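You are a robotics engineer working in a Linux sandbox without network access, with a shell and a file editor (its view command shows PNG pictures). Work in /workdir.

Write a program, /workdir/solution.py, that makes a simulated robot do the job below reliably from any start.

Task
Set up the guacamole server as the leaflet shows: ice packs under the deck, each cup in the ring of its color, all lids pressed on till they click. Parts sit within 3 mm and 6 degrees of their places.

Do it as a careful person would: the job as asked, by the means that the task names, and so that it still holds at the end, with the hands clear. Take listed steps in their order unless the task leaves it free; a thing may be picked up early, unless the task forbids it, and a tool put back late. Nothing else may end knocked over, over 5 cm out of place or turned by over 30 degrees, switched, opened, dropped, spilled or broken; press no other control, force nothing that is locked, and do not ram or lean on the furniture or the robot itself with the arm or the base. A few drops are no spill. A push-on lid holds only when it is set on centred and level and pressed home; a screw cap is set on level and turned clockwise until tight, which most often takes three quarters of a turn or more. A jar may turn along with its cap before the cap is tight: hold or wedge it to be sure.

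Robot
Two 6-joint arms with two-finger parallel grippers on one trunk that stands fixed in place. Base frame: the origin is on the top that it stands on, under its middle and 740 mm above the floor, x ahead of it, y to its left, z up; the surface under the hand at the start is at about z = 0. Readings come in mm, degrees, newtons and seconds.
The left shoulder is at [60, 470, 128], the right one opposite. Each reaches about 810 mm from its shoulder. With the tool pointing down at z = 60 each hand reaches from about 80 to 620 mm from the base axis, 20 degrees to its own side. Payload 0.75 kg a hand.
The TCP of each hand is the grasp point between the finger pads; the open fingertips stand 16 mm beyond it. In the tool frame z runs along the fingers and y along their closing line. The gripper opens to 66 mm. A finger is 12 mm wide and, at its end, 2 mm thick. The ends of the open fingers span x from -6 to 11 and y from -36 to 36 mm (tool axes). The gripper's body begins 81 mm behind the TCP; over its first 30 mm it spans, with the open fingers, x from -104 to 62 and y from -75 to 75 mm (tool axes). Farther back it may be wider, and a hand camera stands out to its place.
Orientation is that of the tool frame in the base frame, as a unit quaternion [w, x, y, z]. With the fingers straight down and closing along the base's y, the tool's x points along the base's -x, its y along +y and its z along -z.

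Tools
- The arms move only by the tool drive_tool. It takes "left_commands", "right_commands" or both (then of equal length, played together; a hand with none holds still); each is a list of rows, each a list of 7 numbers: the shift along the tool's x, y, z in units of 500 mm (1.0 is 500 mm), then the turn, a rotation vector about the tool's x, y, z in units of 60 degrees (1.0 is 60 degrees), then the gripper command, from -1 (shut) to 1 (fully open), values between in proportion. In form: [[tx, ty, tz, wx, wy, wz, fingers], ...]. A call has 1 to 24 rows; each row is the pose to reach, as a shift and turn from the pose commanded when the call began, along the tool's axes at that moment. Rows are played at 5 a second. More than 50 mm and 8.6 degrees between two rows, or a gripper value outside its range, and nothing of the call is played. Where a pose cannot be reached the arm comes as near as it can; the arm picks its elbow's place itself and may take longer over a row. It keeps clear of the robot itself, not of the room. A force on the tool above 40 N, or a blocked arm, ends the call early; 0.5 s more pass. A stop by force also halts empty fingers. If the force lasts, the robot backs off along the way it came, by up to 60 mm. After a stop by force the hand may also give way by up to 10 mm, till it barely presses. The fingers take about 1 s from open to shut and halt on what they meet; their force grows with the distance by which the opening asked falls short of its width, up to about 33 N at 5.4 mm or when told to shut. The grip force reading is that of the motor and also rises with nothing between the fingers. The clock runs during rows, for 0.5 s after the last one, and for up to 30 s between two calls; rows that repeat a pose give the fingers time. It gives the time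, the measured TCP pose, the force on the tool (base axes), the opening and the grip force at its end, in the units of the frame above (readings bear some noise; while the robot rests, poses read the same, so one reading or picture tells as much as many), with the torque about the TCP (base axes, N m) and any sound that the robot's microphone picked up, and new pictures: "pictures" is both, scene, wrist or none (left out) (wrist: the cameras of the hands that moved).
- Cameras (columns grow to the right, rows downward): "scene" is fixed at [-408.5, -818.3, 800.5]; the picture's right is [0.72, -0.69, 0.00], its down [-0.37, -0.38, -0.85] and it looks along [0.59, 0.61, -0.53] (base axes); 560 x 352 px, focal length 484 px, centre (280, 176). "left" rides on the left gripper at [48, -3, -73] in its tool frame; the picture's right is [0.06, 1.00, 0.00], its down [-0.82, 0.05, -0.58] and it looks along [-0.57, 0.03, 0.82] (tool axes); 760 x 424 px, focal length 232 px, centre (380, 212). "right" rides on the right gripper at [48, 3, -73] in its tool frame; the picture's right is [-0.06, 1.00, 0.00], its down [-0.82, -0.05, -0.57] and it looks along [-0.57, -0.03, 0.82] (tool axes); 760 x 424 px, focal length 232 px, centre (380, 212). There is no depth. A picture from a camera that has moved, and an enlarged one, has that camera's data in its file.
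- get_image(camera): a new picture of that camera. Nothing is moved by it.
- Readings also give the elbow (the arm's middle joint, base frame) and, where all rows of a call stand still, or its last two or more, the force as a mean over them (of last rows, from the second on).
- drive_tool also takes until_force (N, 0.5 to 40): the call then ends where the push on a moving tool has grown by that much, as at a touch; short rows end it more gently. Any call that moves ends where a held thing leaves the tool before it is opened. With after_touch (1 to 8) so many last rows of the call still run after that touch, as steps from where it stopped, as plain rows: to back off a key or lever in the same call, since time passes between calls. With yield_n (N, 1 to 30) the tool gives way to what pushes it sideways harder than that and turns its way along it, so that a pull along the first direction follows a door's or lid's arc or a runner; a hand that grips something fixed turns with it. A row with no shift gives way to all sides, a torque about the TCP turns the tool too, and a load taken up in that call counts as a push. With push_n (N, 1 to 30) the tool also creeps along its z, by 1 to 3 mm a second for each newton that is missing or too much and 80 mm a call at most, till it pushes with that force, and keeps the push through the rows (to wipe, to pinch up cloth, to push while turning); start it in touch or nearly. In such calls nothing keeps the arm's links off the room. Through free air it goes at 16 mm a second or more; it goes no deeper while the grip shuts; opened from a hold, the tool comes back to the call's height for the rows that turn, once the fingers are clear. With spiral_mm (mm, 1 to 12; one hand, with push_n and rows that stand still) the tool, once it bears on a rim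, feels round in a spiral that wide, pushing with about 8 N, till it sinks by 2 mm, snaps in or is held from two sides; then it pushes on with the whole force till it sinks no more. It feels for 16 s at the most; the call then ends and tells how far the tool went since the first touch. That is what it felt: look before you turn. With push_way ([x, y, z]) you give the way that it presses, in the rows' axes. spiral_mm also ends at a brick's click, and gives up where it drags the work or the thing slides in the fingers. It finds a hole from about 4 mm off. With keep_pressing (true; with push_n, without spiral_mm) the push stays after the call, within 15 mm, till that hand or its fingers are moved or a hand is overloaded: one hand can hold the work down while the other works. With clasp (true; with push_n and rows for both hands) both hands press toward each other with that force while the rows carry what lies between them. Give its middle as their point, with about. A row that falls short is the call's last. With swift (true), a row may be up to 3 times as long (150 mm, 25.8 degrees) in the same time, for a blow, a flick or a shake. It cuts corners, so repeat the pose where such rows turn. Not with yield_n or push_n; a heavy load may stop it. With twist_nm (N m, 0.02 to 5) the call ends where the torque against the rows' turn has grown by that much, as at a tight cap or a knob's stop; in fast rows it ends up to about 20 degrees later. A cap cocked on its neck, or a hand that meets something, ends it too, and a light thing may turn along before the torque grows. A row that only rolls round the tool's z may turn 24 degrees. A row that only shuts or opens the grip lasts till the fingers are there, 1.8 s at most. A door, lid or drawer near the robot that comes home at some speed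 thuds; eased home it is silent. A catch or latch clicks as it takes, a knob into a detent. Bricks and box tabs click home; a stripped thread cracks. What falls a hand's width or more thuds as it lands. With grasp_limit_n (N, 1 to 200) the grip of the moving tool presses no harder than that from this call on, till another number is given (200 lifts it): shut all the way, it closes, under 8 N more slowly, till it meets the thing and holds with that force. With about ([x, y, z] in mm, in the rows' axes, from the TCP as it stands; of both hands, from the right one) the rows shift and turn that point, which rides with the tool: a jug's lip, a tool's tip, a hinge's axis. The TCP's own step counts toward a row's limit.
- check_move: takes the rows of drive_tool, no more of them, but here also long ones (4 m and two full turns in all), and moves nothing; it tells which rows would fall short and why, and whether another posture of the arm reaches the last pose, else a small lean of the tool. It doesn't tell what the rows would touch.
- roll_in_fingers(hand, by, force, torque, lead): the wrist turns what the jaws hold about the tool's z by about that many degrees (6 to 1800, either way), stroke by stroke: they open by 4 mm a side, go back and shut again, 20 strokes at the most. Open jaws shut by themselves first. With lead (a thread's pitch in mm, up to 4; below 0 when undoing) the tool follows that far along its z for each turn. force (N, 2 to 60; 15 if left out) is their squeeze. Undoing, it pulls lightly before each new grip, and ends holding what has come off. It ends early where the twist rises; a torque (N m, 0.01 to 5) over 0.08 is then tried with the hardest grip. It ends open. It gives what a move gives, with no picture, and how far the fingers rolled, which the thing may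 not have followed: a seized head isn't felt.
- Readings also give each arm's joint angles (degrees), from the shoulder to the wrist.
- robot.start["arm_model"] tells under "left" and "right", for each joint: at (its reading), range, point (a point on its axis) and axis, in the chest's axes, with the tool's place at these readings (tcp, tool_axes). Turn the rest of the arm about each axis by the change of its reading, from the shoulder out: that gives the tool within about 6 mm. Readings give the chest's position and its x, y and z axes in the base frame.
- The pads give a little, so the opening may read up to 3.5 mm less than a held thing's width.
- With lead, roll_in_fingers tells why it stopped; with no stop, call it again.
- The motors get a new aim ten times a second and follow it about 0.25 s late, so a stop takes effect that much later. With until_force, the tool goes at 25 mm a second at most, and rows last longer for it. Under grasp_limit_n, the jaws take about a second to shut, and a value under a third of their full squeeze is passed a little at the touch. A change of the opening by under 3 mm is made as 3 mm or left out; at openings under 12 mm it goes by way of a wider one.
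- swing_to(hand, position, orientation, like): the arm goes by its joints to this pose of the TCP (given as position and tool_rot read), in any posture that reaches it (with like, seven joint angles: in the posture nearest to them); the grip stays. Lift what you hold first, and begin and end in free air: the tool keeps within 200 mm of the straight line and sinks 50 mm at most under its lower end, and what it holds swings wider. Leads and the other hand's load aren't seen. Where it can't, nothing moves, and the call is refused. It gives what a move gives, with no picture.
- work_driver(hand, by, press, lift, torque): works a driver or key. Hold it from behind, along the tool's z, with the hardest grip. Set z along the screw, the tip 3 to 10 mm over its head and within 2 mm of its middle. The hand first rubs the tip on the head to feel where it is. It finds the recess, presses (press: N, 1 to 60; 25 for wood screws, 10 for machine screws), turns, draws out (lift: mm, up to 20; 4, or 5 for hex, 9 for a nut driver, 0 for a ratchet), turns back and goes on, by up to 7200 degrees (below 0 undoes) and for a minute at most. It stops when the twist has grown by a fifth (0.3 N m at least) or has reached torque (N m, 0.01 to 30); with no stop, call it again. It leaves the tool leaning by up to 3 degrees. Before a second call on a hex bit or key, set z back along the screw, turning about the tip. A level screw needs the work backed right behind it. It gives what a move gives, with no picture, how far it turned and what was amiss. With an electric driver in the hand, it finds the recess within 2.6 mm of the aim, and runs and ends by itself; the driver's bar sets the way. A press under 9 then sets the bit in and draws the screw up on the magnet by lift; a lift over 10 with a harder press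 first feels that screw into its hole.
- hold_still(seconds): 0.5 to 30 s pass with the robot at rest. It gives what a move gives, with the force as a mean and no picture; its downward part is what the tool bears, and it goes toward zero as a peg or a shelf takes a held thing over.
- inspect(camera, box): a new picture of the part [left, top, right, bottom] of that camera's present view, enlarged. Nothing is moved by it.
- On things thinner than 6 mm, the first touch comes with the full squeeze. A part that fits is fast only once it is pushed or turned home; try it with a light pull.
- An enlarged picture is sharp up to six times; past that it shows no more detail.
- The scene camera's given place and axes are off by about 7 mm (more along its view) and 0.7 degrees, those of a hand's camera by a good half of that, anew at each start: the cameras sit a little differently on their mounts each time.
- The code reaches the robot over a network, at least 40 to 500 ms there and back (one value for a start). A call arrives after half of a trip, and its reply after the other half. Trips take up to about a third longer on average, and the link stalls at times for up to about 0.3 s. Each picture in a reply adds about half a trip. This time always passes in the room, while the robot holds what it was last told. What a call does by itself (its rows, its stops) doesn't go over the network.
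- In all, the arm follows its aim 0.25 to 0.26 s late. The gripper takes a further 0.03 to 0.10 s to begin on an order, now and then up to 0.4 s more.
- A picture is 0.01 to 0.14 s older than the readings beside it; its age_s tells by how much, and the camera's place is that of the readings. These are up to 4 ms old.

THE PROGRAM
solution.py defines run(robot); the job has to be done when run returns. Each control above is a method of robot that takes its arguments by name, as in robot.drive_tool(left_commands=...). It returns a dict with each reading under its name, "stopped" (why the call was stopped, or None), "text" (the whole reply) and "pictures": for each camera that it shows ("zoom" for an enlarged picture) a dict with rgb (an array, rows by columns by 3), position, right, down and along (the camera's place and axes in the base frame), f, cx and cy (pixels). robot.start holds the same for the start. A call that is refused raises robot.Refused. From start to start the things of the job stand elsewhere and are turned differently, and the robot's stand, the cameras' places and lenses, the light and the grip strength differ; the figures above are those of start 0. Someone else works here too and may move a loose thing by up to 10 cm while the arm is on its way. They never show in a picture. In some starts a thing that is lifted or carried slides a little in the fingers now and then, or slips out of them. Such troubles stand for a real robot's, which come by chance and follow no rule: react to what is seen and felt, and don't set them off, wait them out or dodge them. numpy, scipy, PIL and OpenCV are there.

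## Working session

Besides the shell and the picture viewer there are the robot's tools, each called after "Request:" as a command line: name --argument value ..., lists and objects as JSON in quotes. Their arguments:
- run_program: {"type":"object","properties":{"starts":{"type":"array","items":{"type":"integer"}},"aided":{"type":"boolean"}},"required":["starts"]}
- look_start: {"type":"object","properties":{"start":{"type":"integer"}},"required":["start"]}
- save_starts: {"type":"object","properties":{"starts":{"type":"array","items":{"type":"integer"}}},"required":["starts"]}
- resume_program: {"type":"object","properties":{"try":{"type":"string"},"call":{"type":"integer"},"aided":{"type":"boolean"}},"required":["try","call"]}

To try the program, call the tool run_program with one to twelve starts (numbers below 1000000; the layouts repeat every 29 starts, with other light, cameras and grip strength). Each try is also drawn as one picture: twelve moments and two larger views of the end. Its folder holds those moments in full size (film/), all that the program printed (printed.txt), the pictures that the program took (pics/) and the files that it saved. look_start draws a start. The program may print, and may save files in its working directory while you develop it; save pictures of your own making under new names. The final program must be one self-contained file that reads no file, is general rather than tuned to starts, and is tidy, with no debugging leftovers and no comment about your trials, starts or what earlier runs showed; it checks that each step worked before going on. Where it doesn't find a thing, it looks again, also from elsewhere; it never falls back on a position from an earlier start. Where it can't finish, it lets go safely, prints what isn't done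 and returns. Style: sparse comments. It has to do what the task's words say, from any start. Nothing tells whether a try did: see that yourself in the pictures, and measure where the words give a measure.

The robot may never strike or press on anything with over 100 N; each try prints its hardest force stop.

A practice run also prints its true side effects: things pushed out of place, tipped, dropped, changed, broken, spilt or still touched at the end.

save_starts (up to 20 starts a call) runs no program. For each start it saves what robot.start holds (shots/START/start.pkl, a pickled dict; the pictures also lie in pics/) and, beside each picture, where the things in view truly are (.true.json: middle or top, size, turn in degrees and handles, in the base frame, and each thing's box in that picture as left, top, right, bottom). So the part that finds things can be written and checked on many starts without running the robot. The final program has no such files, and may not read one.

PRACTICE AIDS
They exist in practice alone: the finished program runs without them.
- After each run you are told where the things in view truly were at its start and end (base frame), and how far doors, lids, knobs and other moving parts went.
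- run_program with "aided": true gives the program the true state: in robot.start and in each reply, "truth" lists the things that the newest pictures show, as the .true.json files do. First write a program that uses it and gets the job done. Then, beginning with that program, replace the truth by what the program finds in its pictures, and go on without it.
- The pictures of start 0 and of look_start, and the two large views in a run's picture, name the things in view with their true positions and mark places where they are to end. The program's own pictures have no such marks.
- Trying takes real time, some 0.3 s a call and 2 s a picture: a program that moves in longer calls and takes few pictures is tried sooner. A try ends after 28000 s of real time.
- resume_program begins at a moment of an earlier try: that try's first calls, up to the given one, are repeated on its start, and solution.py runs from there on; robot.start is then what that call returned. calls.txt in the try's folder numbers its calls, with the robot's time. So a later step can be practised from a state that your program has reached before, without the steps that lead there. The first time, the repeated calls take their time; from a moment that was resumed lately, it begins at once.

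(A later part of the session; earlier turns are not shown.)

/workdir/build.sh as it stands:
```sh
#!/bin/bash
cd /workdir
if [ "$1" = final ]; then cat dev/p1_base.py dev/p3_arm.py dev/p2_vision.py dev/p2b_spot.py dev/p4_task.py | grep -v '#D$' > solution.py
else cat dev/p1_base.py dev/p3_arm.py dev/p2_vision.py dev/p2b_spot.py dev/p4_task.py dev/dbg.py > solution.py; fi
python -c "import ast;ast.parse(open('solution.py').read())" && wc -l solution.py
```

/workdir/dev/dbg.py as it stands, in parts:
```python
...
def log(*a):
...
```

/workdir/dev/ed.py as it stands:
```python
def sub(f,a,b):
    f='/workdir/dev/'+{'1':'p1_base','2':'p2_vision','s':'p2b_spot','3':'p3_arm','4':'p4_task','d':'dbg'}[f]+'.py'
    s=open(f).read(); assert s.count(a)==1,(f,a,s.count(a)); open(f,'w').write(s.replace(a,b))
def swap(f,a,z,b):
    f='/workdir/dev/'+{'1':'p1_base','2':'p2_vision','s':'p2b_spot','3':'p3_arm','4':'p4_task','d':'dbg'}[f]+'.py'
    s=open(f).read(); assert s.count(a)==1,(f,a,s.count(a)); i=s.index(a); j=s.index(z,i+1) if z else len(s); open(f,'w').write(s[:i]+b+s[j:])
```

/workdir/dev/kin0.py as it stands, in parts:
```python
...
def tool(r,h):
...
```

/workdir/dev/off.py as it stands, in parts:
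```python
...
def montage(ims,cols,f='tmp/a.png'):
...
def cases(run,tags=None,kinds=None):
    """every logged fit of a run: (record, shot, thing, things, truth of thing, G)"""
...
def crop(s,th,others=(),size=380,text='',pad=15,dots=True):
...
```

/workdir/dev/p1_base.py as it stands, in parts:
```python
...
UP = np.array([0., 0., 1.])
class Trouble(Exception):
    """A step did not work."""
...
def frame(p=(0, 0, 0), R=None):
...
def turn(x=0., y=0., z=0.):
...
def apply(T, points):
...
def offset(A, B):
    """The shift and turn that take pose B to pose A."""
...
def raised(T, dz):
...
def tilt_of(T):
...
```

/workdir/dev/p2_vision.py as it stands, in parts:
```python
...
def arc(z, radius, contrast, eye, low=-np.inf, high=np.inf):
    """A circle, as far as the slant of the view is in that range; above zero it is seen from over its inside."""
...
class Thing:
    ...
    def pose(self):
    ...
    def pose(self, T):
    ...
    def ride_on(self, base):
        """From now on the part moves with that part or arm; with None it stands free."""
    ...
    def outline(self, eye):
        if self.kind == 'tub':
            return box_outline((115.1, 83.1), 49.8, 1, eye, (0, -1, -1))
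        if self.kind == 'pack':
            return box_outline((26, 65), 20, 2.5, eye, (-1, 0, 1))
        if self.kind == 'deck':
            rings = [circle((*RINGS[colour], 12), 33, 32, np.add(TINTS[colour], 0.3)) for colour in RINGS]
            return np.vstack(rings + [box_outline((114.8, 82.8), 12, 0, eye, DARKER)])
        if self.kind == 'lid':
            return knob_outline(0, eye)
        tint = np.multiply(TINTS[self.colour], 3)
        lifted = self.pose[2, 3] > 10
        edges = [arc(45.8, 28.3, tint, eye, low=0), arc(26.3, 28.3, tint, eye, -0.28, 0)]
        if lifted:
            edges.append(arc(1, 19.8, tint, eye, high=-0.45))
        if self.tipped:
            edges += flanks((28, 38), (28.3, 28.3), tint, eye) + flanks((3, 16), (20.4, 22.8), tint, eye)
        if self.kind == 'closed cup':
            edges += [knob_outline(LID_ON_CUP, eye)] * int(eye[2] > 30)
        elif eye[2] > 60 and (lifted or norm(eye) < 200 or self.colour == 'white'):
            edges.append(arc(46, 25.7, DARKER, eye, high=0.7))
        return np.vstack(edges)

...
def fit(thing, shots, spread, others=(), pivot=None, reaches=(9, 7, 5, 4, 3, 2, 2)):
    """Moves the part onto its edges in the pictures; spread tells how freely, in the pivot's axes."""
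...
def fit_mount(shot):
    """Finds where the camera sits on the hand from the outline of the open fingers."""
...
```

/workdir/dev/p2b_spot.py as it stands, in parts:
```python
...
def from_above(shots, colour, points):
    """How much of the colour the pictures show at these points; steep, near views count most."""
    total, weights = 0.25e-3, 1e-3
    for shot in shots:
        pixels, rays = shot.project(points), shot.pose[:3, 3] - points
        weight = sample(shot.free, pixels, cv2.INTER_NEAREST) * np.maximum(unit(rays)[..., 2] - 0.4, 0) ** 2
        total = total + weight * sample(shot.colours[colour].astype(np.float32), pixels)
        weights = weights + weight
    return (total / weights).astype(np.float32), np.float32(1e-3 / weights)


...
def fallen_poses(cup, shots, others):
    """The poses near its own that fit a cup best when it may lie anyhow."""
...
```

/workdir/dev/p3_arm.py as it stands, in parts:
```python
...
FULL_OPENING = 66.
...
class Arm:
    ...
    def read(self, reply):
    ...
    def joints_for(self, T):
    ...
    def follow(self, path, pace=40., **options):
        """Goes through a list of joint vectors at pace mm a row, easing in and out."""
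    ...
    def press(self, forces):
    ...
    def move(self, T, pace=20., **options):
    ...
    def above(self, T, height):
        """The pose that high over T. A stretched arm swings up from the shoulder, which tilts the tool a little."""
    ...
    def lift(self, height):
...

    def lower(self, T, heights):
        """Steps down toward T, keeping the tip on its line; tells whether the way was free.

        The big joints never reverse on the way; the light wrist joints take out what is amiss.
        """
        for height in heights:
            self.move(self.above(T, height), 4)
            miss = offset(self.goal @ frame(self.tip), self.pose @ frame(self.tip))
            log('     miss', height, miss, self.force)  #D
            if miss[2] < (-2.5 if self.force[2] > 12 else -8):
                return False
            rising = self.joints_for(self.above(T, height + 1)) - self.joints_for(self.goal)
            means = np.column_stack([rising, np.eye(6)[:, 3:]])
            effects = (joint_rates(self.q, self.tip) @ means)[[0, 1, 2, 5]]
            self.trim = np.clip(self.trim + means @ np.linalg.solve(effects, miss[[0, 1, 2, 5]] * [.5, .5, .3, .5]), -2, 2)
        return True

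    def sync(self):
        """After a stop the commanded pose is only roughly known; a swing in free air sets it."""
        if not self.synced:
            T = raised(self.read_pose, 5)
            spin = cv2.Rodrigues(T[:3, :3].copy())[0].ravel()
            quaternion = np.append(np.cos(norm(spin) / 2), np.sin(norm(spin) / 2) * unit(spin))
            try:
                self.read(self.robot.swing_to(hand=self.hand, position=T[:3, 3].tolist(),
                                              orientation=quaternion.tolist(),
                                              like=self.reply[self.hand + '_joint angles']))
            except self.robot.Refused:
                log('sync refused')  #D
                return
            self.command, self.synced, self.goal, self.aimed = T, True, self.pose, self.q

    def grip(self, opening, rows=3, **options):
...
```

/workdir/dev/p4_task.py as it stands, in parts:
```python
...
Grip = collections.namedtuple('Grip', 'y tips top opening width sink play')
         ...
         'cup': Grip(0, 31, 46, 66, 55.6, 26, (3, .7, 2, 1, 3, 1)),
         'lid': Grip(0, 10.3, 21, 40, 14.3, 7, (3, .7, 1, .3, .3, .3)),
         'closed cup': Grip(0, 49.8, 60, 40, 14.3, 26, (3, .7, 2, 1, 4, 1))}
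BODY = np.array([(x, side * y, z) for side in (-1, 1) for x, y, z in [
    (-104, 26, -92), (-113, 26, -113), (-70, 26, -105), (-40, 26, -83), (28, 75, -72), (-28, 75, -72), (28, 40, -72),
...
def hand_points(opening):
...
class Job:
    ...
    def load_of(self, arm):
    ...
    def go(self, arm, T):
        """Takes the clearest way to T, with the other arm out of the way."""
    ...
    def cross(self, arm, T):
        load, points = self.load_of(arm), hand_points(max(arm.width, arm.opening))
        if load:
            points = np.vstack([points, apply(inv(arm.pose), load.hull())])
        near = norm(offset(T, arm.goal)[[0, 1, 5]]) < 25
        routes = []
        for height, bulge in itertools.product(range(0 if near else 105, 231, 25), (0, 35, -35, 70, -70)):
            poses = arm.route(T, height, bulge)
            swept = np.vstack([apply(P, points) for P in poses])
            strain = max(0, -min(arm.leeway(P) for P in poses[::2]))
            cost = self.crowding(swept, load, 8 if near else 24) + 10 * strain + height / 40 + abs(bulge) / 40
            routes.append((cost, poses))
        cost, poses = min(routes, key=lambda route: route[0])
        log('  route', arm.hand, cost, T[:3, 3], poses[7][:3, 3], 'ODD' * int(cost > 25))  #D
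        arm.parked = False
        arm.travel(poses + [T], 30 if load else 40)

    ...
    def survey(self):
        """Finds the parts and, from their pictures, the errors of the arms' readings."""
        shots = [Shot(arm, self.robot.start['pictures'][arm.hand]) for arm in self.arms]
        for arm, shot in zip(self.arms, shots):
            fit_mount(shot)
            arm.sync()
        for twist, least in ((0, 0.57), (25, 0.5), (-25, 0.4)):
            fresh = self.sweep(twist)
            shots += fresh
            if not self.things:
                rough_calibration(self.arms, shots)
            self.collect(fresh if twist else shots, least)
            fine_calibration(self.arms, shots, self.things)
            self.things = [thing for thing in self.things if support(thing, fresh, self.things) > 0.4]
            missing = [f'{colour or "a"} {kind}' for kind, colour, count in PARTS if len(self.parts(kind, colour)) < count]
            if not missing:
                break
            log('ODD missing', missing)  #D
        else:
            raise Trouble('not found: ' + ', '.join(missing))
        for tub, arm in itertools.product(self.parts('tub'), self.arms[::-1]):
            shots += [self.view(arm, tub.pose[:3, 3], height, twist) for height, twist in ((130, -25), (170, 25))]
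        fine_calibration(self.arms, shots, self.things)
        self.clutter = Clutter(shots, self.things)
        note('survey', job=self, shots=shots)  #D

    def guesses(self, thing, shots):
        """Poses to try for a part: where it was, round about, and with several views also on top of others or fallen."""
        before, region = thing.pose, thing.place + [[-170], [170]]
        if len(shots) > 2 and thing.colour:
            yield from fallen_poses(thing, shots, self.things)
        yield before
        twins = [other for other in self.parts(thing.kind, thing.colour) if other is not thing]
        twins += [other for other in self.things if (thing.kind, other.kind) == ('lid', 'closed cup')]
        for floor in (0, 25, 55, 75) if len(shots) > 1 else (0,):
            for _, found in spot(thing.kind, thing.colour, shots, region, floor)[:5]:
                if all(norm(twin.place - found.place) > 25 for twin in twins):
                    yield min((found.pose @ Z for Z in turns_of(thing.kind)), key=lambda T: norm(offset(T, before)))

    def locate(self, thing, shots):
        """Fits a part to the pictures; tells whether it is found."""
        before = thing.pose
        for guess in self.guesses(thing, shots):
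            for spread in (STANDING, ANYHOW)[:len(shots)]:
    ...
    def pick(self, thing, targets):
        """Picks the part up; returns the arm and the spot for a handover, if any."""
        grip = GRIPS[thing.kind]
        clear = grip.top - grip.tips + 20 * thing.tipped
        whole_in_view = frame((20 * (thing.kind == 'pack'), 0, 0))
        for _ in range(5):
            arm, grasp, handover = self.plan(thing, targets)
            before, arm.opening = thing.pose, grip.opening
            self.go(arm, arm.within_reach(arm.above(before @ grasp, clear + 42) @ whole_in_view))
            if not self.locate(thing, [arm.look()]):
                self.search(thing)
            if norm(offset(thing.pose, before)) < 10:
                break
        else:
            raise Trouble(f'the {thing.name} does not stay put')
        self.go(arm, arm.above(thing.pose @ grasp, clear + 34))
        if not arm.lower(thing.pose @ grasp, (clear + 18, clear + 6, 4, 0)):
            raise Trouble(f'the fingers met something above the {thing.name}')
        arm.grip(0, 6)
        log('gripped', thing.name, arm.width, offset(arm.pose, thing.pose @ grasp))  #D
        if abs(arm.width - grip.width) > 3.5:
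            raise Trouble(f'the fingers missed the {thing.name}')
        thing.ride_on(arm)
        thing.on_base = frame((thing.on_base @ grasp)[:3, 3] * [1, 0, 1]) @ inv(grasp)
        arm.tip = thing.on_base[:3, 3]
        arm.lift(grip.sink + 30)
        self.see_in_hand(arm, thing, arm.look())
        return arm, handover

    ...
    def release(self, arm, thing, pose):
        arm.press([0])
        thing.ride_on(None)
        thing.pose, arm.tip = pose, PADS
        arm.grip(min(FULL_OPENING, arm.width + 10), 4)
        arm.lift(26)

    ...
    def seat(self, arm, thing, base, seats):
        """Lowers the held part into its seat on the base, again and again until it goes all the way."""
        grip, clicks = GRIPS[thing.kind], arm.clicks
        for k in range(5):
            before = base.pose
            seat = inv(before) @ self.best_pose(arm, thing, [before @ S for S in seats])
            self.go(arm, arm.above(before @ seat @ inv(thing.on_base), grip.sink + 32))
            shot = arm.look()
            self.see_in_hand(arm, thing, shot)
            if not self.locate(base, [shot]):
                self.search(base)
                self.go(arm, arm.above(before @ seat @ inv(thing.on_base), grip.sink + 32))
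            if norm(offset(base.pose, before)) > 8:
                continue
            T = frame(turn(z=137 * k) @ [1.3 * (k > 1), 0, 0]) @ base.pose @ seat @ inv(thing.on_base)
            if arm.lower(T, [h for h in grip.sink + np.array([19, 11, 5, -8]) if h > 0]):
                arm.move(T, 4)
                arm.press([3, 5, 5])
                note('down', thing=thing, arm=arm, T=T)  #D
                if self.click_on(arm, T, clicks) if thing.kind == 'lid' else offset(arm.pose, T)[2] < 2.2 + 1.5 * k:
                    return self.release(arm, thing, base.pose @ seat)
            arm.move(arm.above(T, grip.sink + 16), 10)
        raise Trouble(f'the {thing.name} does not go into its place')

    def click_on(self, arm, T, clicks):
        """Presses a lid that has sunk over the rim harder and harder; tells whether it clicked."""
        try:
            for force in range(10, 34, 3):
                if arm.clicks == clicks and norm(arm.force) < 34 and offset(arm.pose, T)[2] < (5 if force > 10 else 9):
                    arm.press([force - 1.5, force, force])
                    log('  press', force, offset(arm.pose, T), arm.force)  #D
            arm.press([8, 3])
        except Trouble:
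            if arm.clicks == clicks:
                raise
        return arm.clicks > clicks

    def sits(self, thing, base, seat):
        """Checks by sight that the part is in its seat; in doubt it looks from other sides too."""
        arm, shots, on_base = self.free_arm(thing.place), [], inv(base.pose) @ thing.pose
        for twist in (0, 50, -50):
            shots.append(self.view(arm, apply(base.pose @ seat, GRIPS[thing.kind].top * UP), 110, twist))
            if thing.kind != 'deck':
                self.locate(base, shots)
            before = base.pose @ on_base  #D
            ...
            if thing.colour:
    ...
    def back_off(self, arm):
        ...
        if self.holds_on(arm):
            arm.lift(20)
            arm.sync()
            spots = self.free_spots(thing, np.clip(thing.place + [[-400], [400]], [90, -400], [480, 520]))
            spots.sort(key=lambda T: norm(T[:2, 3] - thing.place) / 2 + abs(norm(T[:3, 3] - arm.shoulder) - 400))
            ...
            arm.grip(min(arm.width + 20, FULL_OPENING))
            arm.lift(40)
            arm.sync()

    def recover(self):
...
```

```bash
cd /workdir && python dev/seg.py 025_start35 60 90 'ice pack' 'ice tub' | grep -v 'route' | cut -c1-170; grep -n 'down pack\|in hand pack\|plan pack\|locate tub' runs/025_start36/log.txt | sed 's/  */ /g' | cut -c1-150
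```

```text
60 l [441.0, 139.7, 49.8] F [0.6, -1.7, -7.9] w 51.5 ice pack [441, 141, 37] y2 t0 ice tub [307, -20, 25] y-90 t0
    [60 162s] TRUE in hand pack [-1. -0.1 14.7] tilt 0 [441.0, 141.0, 37.0] w 51.5
61 l [441.3, 139.8, 50.5] F [0.7, -0.3, -8.0] w 51.5 ice pack [441, 141, 38] y2 t0 ice tub [307, -20, 25] y-90 t0
    [61 163s] in hand pack 0.86 [-1.3 0.1 0.8 0.1 -0.1 -0.1] err [ 0.5 -0. -1.3] tilt 0 0.3
62 l [305.3, -71.9, 63.3] F [9.7, -25.1, -1.4] w 51.5 ice pack [307, -73, 51] y-90 t2 ice tub [307, -20, 25] y-90 t0
63 l [305.3, -71.9, 63.3] F [10.0, -24.0, -0.2] w 51.5 ice pack [307, -73, 51] y-90 t2 ice tub [307, -20, 25] y-90 t0
    [63 169s] in hand pack 0.93 [ 0.4 0. -0.3 -0.2 -0.4 -0. ] err [ 0.2 0. -0.4] tilt 2 1.8
    [63 169s] locate tub 1.0 [ 0.5 -0.6 0.3 0.1 0. -0.2] err [ 0.5 -0.1 0.3] tilt 0 0.1
64 l [306.0, -74.3, 55.3] F [0.8, -1.2, 2.4] w 51.5 ice pack [308, -75, 43] y-90 t2 ice tub [307, -20, 25] y-90 t0
    [64 172s] miss 24 [-0.53 0.66 -2.34 0.6 -0.11 -0.22] [ 0.8 -1.2 2.4]
65 l [306.7, -73.7, 47.0] F [-0.6, 2.9, 1.3] w 51.5 ice pack [309, -75, 35] y-90 t1 ice tub [307, -20, 25] y-90 t0
    [65 173s] miss 16 [-1.25 -0.26 -2.04 0.21 0.18 0.05] [-0.6 2.9 1.3]
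66 l [305.4, -74.4, 36.3] F [-8.3, 22.0, -1.7] w 51.5 ice pack [307, -75, 24] y-90 t0 ice tub [307, -20, 25] y-90 t0
    [66 175s] miss 10 [ 0.37 0.23 2.69 -0.05 -0.38 0. ] [-8.3 22. -1.7]
67 l [306.1, -76.3, 33.7] F [1.6, -4.1, 6.6] w 51.5 ice pack [308, -77, 22] y-90 t1 ice tub [307, -20, 25] y-90 t0
68 l [306.0, -76.8, 33.7] F [1.6, -2.4, 11.6] w 51.5 ice pack [308, -78, 22] y-90 t1 ice tub [307, -20, 25] y-90 t0
    [68 178s] down pack [ 0.3 -2.4 4.7 -0.8 0.2 0.3] F [ 1.6 -2.4 11.6]
69 l [303.8, -71.6, 41.9] F [4.1, -9.5, -5.8] w 51.5 ice pack [306, -72, 30] y-90 t0 ice tub [307, -19, 25] y-90 t0
70 l [305.9, -71.9, 59.7] F [8.3, -21.7, -2.3] w 51.5 ice pack [308, -73, 48] y-90 t1 ice tub [307, -19, 25] y-90 t0
71 l [305.9, -71.9, 60.1] F [5.8, -13.5, -4.3] w 51.5 ice pack [308, -73, 48] y-90 t1 ice tub [307, -19, 25] y-90 t0
    [71 182s] in hand pack 0.91 [-0.1 0. -0. -0.1 -0. 0. ] err [-0.2 0.2 -0.6] tilt 1 1.3
    [71 182s] locate tub 1.0 [ 0.2 0.7 -0. -0. 0. -0. ] err [ 0.8 -0.3 0.3] tilt 0 0.1
72 l [305.5, -72.6, 51.0] F [-2.5, 4.4, 1.2] w 51.5 ice pack [308, -74, 39] y-90 t1 ice tub [307, -19, 25] y-90 t0
    [72 185s] miss 24 [ 0.23 -0.56 1.99 -0.07 -0.11 0.04] [-2.5 4.4 1.2]
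73 l [306.1, -74.0, 42.8] F [-8.7, 21.6, -2.8] w 51.5 ice pack [308, -75, 31] y-90 t1 ice tub [307, -19, 25] y-90 t0
    [73 186s] miss 16 [-0.35 0.65 2.19 -0.1 0.06 0.11] [-8.7 21.6 -2.8]
74 l [306.0, -73.8, 38.0] F [-9.2, 22.2, -2.3] w 51.5 ice pack [308, -75, 26] y-90 t1 ice tub [307, -19, 25] y-90 t0
    [74 187s] miss 10 [-0.14 0.32 1. -0.1 -0.04 -0.26] [-9.2 22.2 -2.3]
75 l [307.0, -75.9, 33.8] F [5.5, -15.2, 10.0] w 51.5 ice pack [309, -77, 22] y-90 t1 ice tub [307, -19, 25] y-90 t0
76 l [307.1, -75.8, 33.8] F [3.4, -7.9, 11.1] w 51.5 ice pack [309, -77, 22] y-91 t1 ice tub [307, -19, 25] y-90 t0
    [76 191s] down pack [ 1.2 -2.2 4.8 -0.8 -0. -0.2] F [ 3.4 -7.9 11.1]
77 l [305.0, -70.9, 45.6] F [9.8, -27.3, -1.8] w 51.5 ice pack [307, -72, 34] y-90 t1 ice tub [307, -19, 25] y-90 t0
78 l [305.1, -70.4, 55.7] F [3.9, -10.6, -5.0] w 51.5 ice pack [307, -71, 44] y-90 t1 ice tub [307, -19, 25] y-90 t0
79 l [305.1, -70.4, 56.2] F [4.8, -11.7, -4.4] w 51.5 ice pack [307, -71, 45] y-90 t1 ice tub [307, -19, 25] y-90 t0
    [79 195s] in hand pack 0.91 [ 0. -0. -0. -0. 0.2 0. ] err [-0.2 -0.2 -1.5] tilt 1 0.9
    [79 195s] locate tub 1.0 [-0.2 1. -0. -0. 0. -0.1] err [0.6 0.7 0.3] tilt 0 0.1
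80 l [305.2, -74.3, 53.1] F [-1.5, 2.8, 0.1] w 51.5 ice pack [307, -75, 41] y-90 t1 ice tub [307, -19, 25] y-90 t0
    [80 197s] miss 24 [ 0.37 0.89 -0.11 0.02 0.01 -0.08] [-1.5 2.8 0.1]
81 l [305.0, -74.1, 45.0] F [-0.8, 3.2, 0.3] w 51.5 ice pack [307, -75, 33] y-91 t1 ice tub [307, -19, 25] y-90 t0
    [81 199s] miss 16 [ 0.64 0.53 -0. -0.05 0.08 0.45] [-0.8 3.2 0.3]
82 l [305.3, -73.4, 36.7] F [-8.8, 22.5, -2.5] w 51.5 ice pack [307, -74, 25] y-90 t0 ice tub [307, -19, 25] y-90 t0
    [82 201s] miss 10 [ 0.46 -0.33 2.31 -0.16 -0.02 -0.04] [-8.8 22.5 -2.5]
83 l [306.1, -75.2, 33.8] F [-7.1, 19.9, 2.3] w 51.5 ice pack [308, -76, 22] y-91 t1 ice tub [307, -19, 25] y-90 t0
84 l [306.3, -76.5, 33.6] F [-7.5, 17.8, 8.1] w 51.5 ice pack [308, -77, 22] y-90 t1 ice tub [307, -19, 25] y-90 t0
    [84 204s] down pack [ 0.5 -2.6 4.6 -0.6 -0.1 0.5] F [-7.5 17.8 8.1]
85 l [306.3, -76.7, 33.6] F [6.3, -16.9, 9.7] w 51.5 ice pack [308, -77, 22] y-90 t1 ice tub [307, -19, 25] y-90 t0
86 l [305.6, -76.7, 33.5] F [-0.7, 2.1, 0.4] w 61.4 ice pack [308, -77, 19] y-90 t7 ice tub [307, -19, 25] y-90 t0
87 l [305.4, -72.4, 51.4] F [5.8, -17.3, -2.3] w 61.4 ice pack [308, -77, 19] y-90 t7 ice tub [307, -19, 25] y-90 t0
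88 l [301.9, 212.3, 162.4] F [6.1, -7.2, 0.6] w 61.4 ice pack [511, 305, 10] y-62 t0 ice tub [307, -19, 25] y-90 t0
89 l [297.7, 465.5, 254.7] F [0.2, -1.2, -5.6] w 61.4 ice pack [511, 305, 10] y-62 t0 ice tub [307, -19, 25] y-90 t0
90 r [312.4, -84.7, 135.5] F [-5.9, -10.9, -3.5] w 66.0 ice pack [308, -77, 19] y-90 t7 ice tub [307, -19, 25] y-90 t0
30:[50 138s] plan pack [476.43 38.2 ] direct 17.66 best 17.66 left 10.0 False
40:[68 182s] plan pack [476.27 37.77] direct 17.65 best 17.65 left 10.0 False
49:[77 200s] TRUE in hand pack [ 0.2 -0.2 16. ] tilt 0 [467.0, 43.0, 35.0] w 51.2
50:[78 201s] in hand pack 0.91 [-0.5 0.2 -0.2 -0.2 0. -0.3] err [-0.5 1. 0. ] tilt 0 0.3
52:[82 214s] in hand pack 0.88 [-0.3 -0.1 -0.2 0.3 -0. 0.1] err [-0.4 1. -0.2] tilt 2 1.6
53:[82 214s] locate tub 0.48 [ 1.1 1. -0. 0.1 -0.1 -1.9] err [ 0.9 2.6 -0. ] tilt 0 0.1
58:[90 238s] locate tub 0.87 [-0.1 -1.2 -0.1 0.3 -0.3 -0.1] err [-0.4 0.3 -0.1] tilt 0 0.4
64:[98 259s] down pack [ 0.8 -2.3 5.9 -1.1 -0.2 0.3] F [-3.2 9.5 11.2]
66:[101 263s] in hand pack 0.98 [ 0.5 0. -0.3 -0.1 -0.9 0. ] err [0.6 0.8 0.7] tilt 0 0.6
67:[101 263s] locate tub 0.74 [-0.8 0.2 0. -0. 0. -0.3] err [-1.3 0.5 -0.1] tilt 0 0.4
71:[106 271s] down pack [ 0.8 -3.5 6.4 -1.1 0.1 -0.1] F [ 1.2 -0.5 12.1]
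73:[109 275s] in hand pack 1.0 [-0.1 0. -0.1 -0.1 -0.7 0. ] err [0.2 0.4 0.1] tilt 1 1.0
74:[109 275s] locate tub 0.78 [-0.4 0.1 0. -0.1 0. 0.1] err [-1.7 0.7 -0.1] tilt 0 0.3
78:[114 284s] down pack [ 0.8 -1.9 6.1 -0.9 0.1 0.3] F [ 4.9 -11.2 14.3]
80:[117 288s] in hand pack 0.99 [-0.2 0.1 -0.1 -0.3 -0.9 0. ] err [0.2 0.4 0.7] tilt 1 1.4
81:[117 288s] locate tub 0.82 [ 0.1 -0. -0. -0.1 0. 0.1] err [-1.6 0.7 -0.1] tilt 0 0.3
85:[122 296s] down pack [ 0.3 -3.3 6.2 -1.2 0.5 0.3] F [-5.9 15.5 7.7]
88:[129 314s] locate tub 1.0 [ 1.2 -0.3 0.8 -0.1 -0. 0.1] err [-0.3 0.4 0.7] tilt 0 0.2
92:[131 318s] locate tub 0.9 [ 0.3 -0.1 0.1 -0.1 -0.1 0.1] err [-0.1 0.4 0.8] tilt 0 0.3
96:[134 325s] locate tub 0.87 [-0.1 -0. 0.1 0. 0.1 0. ] err [-0.2 0.3 0.9] tilt 0 0.2
104:[144 346s] plan pack [308.53 -76.56] direct 13.77 best 13.77 right 10.0 False
113:[154 368s] TRUE in hand pack [ 0.8 -0.5 14.3] tilt 8 [301.0, -73.0, 49.0] w 51.2
114:[155 369s] in hand pack 1.0 [-0.6 -0.3 0. 0.3 0.5 0.3] err [-0. -0.6 0.3] tilt 8 7.6
116:[157 371s] in hand pack 0.98 [-0.1 -0. 0. 0.2 0. 0.1] err [0.8 0. 0.3] tilt 1 0.5
117:[157 371s] locate tub 0.82 [ 0. 0. 0. 0. 0. -0.1] err [-0.1 0.4 0.9] tilt 0 0.2
121:[162 379s] down pack [-0.5 0.3 -0.5 -0. -0. -0. ] F [-1.3 -0.7 9.5]
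123:[167 389s] locate tub 1.0 [-0.1 0.2 0.2 0. 0. 0. ] err [-0.2 0.5 1.1] tilt 0 0.2
126:[167 389s] plan pack [413. 262.09] direct 5.92 best 5.92 left 10.0 False
136:[177 410s] TRUE in hand pack [ 0.1 -0.8 15.3] tilt 1 [406.0, 264.0, 40.0] w 51.2
137:[178 411s] in hand pack 1.0 [-0.9 0.1 0.3 -0. -0. -0.1] err [ 0.2 0.8 -0.3] tilt 1 0.9
139:[180 416s] in hand pack 1.0 [ 0.5 0.1 -0.3 -0.1 -0.5 -0.1] err [-0.2 0.7 -0.2] tilt 0 0.7
140:[180 416s] locate tub 1.0 [-0.9 0.9 -0. -0. 0. -0.1] err [-1. 1.4 1.1] tilt 0 0.1
144:[185 424s] down pack [-0.1 0.4 -1.3 0.2 -0.1 -0.1] F [-4.1 6.2 8.3]
146:[190 433s] locate tub 0.86 [ 0.4 0.5 -0.5 0.2 0.1 -0. ] err [-0.6 1.8 0.6] tilt 0 0.2
163:[203 462s] locate tub 0.94 [-0.1 -0.8 0.1 -0. -0. -0. ] err [-0.7 1. 0.7] tilt 0 0.2
```

```bash
cd /workdir && rm -f tmp/a.png; cat > tmp/t12.py <<'E'
exec(open('dev/off.py').read())
ims=[]
for r in sorted(glob.glob('runs/02[015]*')):
    for f,s,th,things,t in cases(r,['locate'],['cup']):
        th.pose=f['before'];sh=fit(th,[s],STANDING,things)
        if th.colour=='white' or sh<.7:
            print(f['run'],th.name,round(sh,2),(apply(th.pose,23*UP)-t['mid']).round(1),end=' | ')
            if sh<.72: ims.append(crop(s,th,things,300,f"{f['run']} {s.i} {sh:.2f}"))
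montage(ims[:10],5)
E
python tmp/t12.py
```

```text
0200 white cup 1.0 [-0.2 -0.8  0.2] | 0202 white cup 1.0 [-0.2 -0.1  0.3] | 0203 white cup 0.91 [-0.3 -0.2  0.2] | 0204 white cup 0.94 [-0.2 -0.7  0.6] | 02112 white cup 0.96 [0.1 0.3 0.8] | 02115 white cup 1.0 [0.2 0.2 0.4] | 02122 white cup 0.67 [-0.7 -1.8 -0.3] | 0215 white cup 0.72 [ 0.4 -0.4  1. ] | 0218 white cup 1.0 [-0.2 -0.9  0.2] | 02510 white cup 0.55 [ 1.6 -2.4  1.2] | 02511 green cup 0.0 [-73.7 -10.9  -0.2] | 02511 green cup 0.0 [-73.7 -10.9  -0.2] | 02511 white cup 0.74 [0.6 0.1 0.8] | 02513 white cup 0.84 [-0.2 -0.3  1.3] | 02535 white cup 0.93 [-0.  -0.3  0.6] | 02536 white cup 0.55 [ 0.8 -0.2  0.2] | 02538 white cup 0.43 [ 0.8 -1.3 -0. ] | 
```

View /workdir/tmp/a.png

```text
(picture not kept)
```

```bash
cd /workdir && cat > tmp/e.py <<'E'
exec(open('dev/ed.py').read())
sub('2',"""        edges = [arc(45.8, 28.3, tint, eye, low=0), arc(26.3, 28.3, tint, eye, -0.28, 0)]
""","""        edges = [arc(26.3, 28.3, tint, eye, -0.28, 0)]
        if self.colour != 'white' or self.tipped or self.pose[2, 3] > 20 and norm(eye) > 160:
            edges.append(arc(45.8, 28.3, tint, eye, low=0))
""")
E
cp dev/p2_vision.py tmp/p2_old.py; cat > tmp/t12.py <<'E'
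exec(open('dev/off.py').read())
rows=[]
for r in sorted(glob.glob('runs/02[015]*')):
    last=None
    for f,s,th,things,t in cases(r,['locate','in hand'],['cup']):
        if f['tag']=='locate':
            old=th.pose;th.pose=f['before'];sh=fit(th,[s],(10,10,2,.2,.2,5),things)
            last=(th.colour,sh,offset(th.pose,old)[:3]@s.tool[:3,:3]) if sh>.3 else None
        elif last:
            th.pose=f['before'];sh=fit(th,[s],GRIPS['cup'].play,pivot=s.tool@frame(PADS),reaches=(18, 13, 9, 6, 4, 3, 2, 2))
            d=offset(th.pose@frame(36*UP),f['before']@frame(36*UP))[:3]@s.tool[:3,:3];rows.append((last[1],last[2][2],d[2],last[2][0],d[0]))
            if last[0]=='white' or last[1]<.75: print(f['run'],last[0],round(last[1],2),last[2].round(1),'in hand',round(sh,2),d.round(1),'err',(apply(th.pose,23*UP)-t['mid']).round(1),round(tilt_of(th.pose),1),t['tilt'])
            last=None
a=np.array(rows);print(a.mean(0),a.std(0),np.corrcoef(a[:,1],a[:,2])[0,1],(a[:,1]-a[:,2]).std())
E
python tmp/e.py; python tmp/t12.py
```

```text
0200 white 1.0 [-0.1 -0.1  0.5] in hand 1.0 [ 0.3 -0.1  0.2] err [-1.3 -1.   0.3] 2.0 1
0200 yellow 0.62 [0.4 0.1 3.4] in hand 0.8 [ 0.5 -0.1 -0.7] err [ 0.2 -1.2  0. ] 2.1 1
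0202 white 1.0 [-0.  -0.   0.4] in hand 1.0 [ 0.5 -0.1  0.4] err [-1.  -0.7  0.5] 2.2 1
0203 white 0.9 [-0.1 -0.   0.5] in hand 0.93 [-0.1 -0.  -0.3] err [-0.2  0.8 -0. ] 1.0 0
0204 white 1.0 [ 0.1  0.  -0.3] in hand 0.88 [ 0.1 -0.4 -0.2] err [-0.3 -1.1  1.2] 1.9 1
02112 white 1.0 [ 0.1  0.1 -0.4] in hand 0.96 [ 0.5  0.1 -1.1] err [-0.   0.5  1.9] 1.1 0
02115 white 1.0 [-0.  -0.1 -0.1] in hand 0.57 [ 0.8  0.7 -2.6] err [-0.3  1.4  3.6] 2.2 0
02122 white 0.82 [-0.3  0.1 -0.9] in hand 0.57 [0.2 0.3 1.2] err [-1.7 -1.4 -1.3] 2.4 0
0215 white 1.0 [ 0.1  0.  -0.7] in hand 1.0 [ 0.9  0.  -1. ] err [-0.9 -0.1  1.5] 2.2 1
0218 white 1.0 [ 0.1 -0.1 -0.1] in hand 0.75 [ 1.2  0.  -3.8] err [ 0.5 -0.3  3.2] 1.1 1
02510 white 1.0 [ 0.3  0.3 -2.2] in hand 1.0 [ 1.7 -0.  -1.5] err [-0.3 -2.6  2.9] 0.5 2
02511 white 0.94 [ 0.2  0.1 -0.3] in hand 0.88 [ 0.7  0.2 -0.9] err [-0.5 -0.3  2.1] 1.7 1
02513 white 0.98 [ 0.3 -0.  -0.3] in hand 0.77 [ 1.4 -0.1 -4.8] err [-1.2 -0.3  5.8] 0.7 1
02535 white 1.0 [ 0.1  0.1 -0.3] in hand 0.93 [ 0.1 -0.2 -0.3] err [-0.3 -0.7  1.3] 1.4 0
02536 white 0.97 [-0.1 -0.2 -2. ] in hand 0.92 [ 0.4 -0.1 -2. ] err [0.5 0.  2.2] 2.4 1
02538 white 0.67 [-0.3  0.2 -2. ] in hand 0.83 [-0.1 -0.  -1.9] err [ 0.2 -1.9  2.2] 2.4 0
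[ 0.94 -0.09 -1.    0.02  0.4 ] [0.07 0.69 0.95 0.16 0.52] 0.2754496132457861 1.009272938818427
```

```bash
cd /workdir && cat > tmp/e.py <<'E'
exec(open('dev/ed.py').read())
sub('2',"        if self.colour != 'white' or self.tipped or self.pose[2, 3] > 20 and norm(eye) > 160:\n","        if lifted or self.colour != 'white':  # a white rim does not show against the table\n")
# arm
sub('3',"""            miss = offset(self.goal @ frame(self.tip), self.pose @ frame(self.tip))
            log('     miss'""","""            miss = self.way_to(self.goal)
            log('     miss'""")
sub('3','''    def lower(self, T, heights):''','''    def way_to(self, T):
        return offset(T @ frame(self.tip), self.pose @ frame(self.tip))

    def lower(self, T, heights):''')
sub('3','''    def sync(self):''','''    def touches(self, T, heights):
        """Goes down the last small steps; tells whether the fingertips met something."""
        free = min(self.force[2], 5)
        for height in heights:
            if not self.lower(T, [height]) or self.force[2] > max(free, 1) + 3:
                return True
        return False

    def rub_in(self, T, depth):
        """Feels round about T with a part that bears on an edge; tells whether it got down to within depth."""
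        shift = np.zeros(3)
        for k, radius in enumerate((0, 0, 1.6, 1.6, 2, 2, 2.4, 2.4)):
            miss = self.way_to(T)[:3]
            log('     rub', miss, self.force, 'ODD' * (k == 1))  #D
            if not depth < -miss[2] < depth + 8:
                break
            shift = np.clip(shift + miss * [1, 1, 0] + turn(z=137 * k) @ [radius, 0, 0], -6, 6)
            self.move(frame(shift - 2 * UP) @ T, 1.5)
        return -self.way_to(T)[2] < depth

    def relax(self):
        """Stops pressing: the joints are aimed at where they are."""
        self.trim = np.zeros(6)
        self.follow([self.joints_for(self.above(self.pose, height)) for height in (-2, 0.5)], 2)

    def sync(self):''')
# task
sub('4',"""        load, points = self.load_of(arm), hand_points(max(arm.width, arm.opening))
""","""        arm.sync()
        load, points = self.load_of(arm), hand_points(max(arm.width, arm.opening))
""")
sub('4',"""            fit_mount(shot)
            arm.sync()
""","""            fit_mount(shot)
""")
sub('4',"for arm, shot in zip(self.arms, shots):\n","for shot in shots:\n")
sub('4',"""            arm.lift(20)
            arm.sync()
""","""            arm.lift(20)
""")
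sub('4',"""            arm.lift(40)
            arm.sync()
""","""            arm.lift(40)
""")
sub('4',"""        if len(shots) > 2 and thing.colour:
            yield from fallen_poses(thing, shots, self.things)
        yield before
""","""        yield before
""")
sub('4',"""key=lambda T: norm(offset(T, before)))

    def locate""","""key=lambda T: norm(offset(T, before)))
        if len(shots) > 2 and thing.colour:
            thing.pose = before
            yield from fallen_poses(thing, shots, self.things)

    def locate""")
sub('4',"""        self.go(arm, arm.above(thing.pose @ grasp, clear + 34))
        if not arm.lower(thing.pose @ grasp, (clear + 18, clear + 6, 4, 0)):
            raise Trouble(f'the fingers met something above the {thing.name}')
""","""        T = thing.pose @ grasp
        self.go(arm, arm.above(T, clear + 34))
        if not arm.lower(T, (clear + 18, clear + 6, 5)):
            raise Trouble(f'the fingers met something above the {thing.name}')
        if arm.touches(T, (2.5, 0)) and grip.opening < FULL_OPENING:
            log('touch', arm.way_to(T)[2])  #D
            thing.pose = raised(thing.pose, TIP_CLEARANCE - arm.way_to(T)[2])
            arm.relax()
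""")
sub('4',"Grip(0, 10.3, 21,","Grip(0, 12, 21,")
sub('4',"Grip(0, 49.8, 60,","Grip(0, 51, 60,")
sub('4',"BODY = np.array","TIP_CLEARANCE = 3  # over the foot of a knob or handle\nBODY = np.array")
sub('4',"""        arm.press([0])
        thing.ride_on(None)""","""        arm.relax()
        thing.ride_on(None)""")
sub('4',"""                if self.click_on(arm, T, clicks) if thing.kind == 'lid' else offset(arm.pose, T)[2] < 2.2 + 1.5 * k:
                    return""","""                if thing.kind == 'lid':
                    home = arm.rub_in(T, 4 + k) and self.click_on(arm, clicks) or arm.clicks > clicks
                else:
                    home = arm.rub_in(T, 2.2 + 0.8 * k)
                if home:
                    return""")
swap('4',"    def click_on(","    def sits(",'''    def click_on(self, arm, clicks):
        """Presses a lid harder and harder; tells whether it clicked."""
        for force in range(10, 34, 3):
            if arm.clicks == clicks and norm(arm.force) < 34:
                arm.press([force - 1.5, force, force])
                log('  press', force, arm.way_to(arm.goal), arm.force)  #D
        arm.press([8, 3])
        return arm.clicks > clicks

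''')
E
python tmp/e.py; ./build.sh
```

```text
1514 solution.py
```

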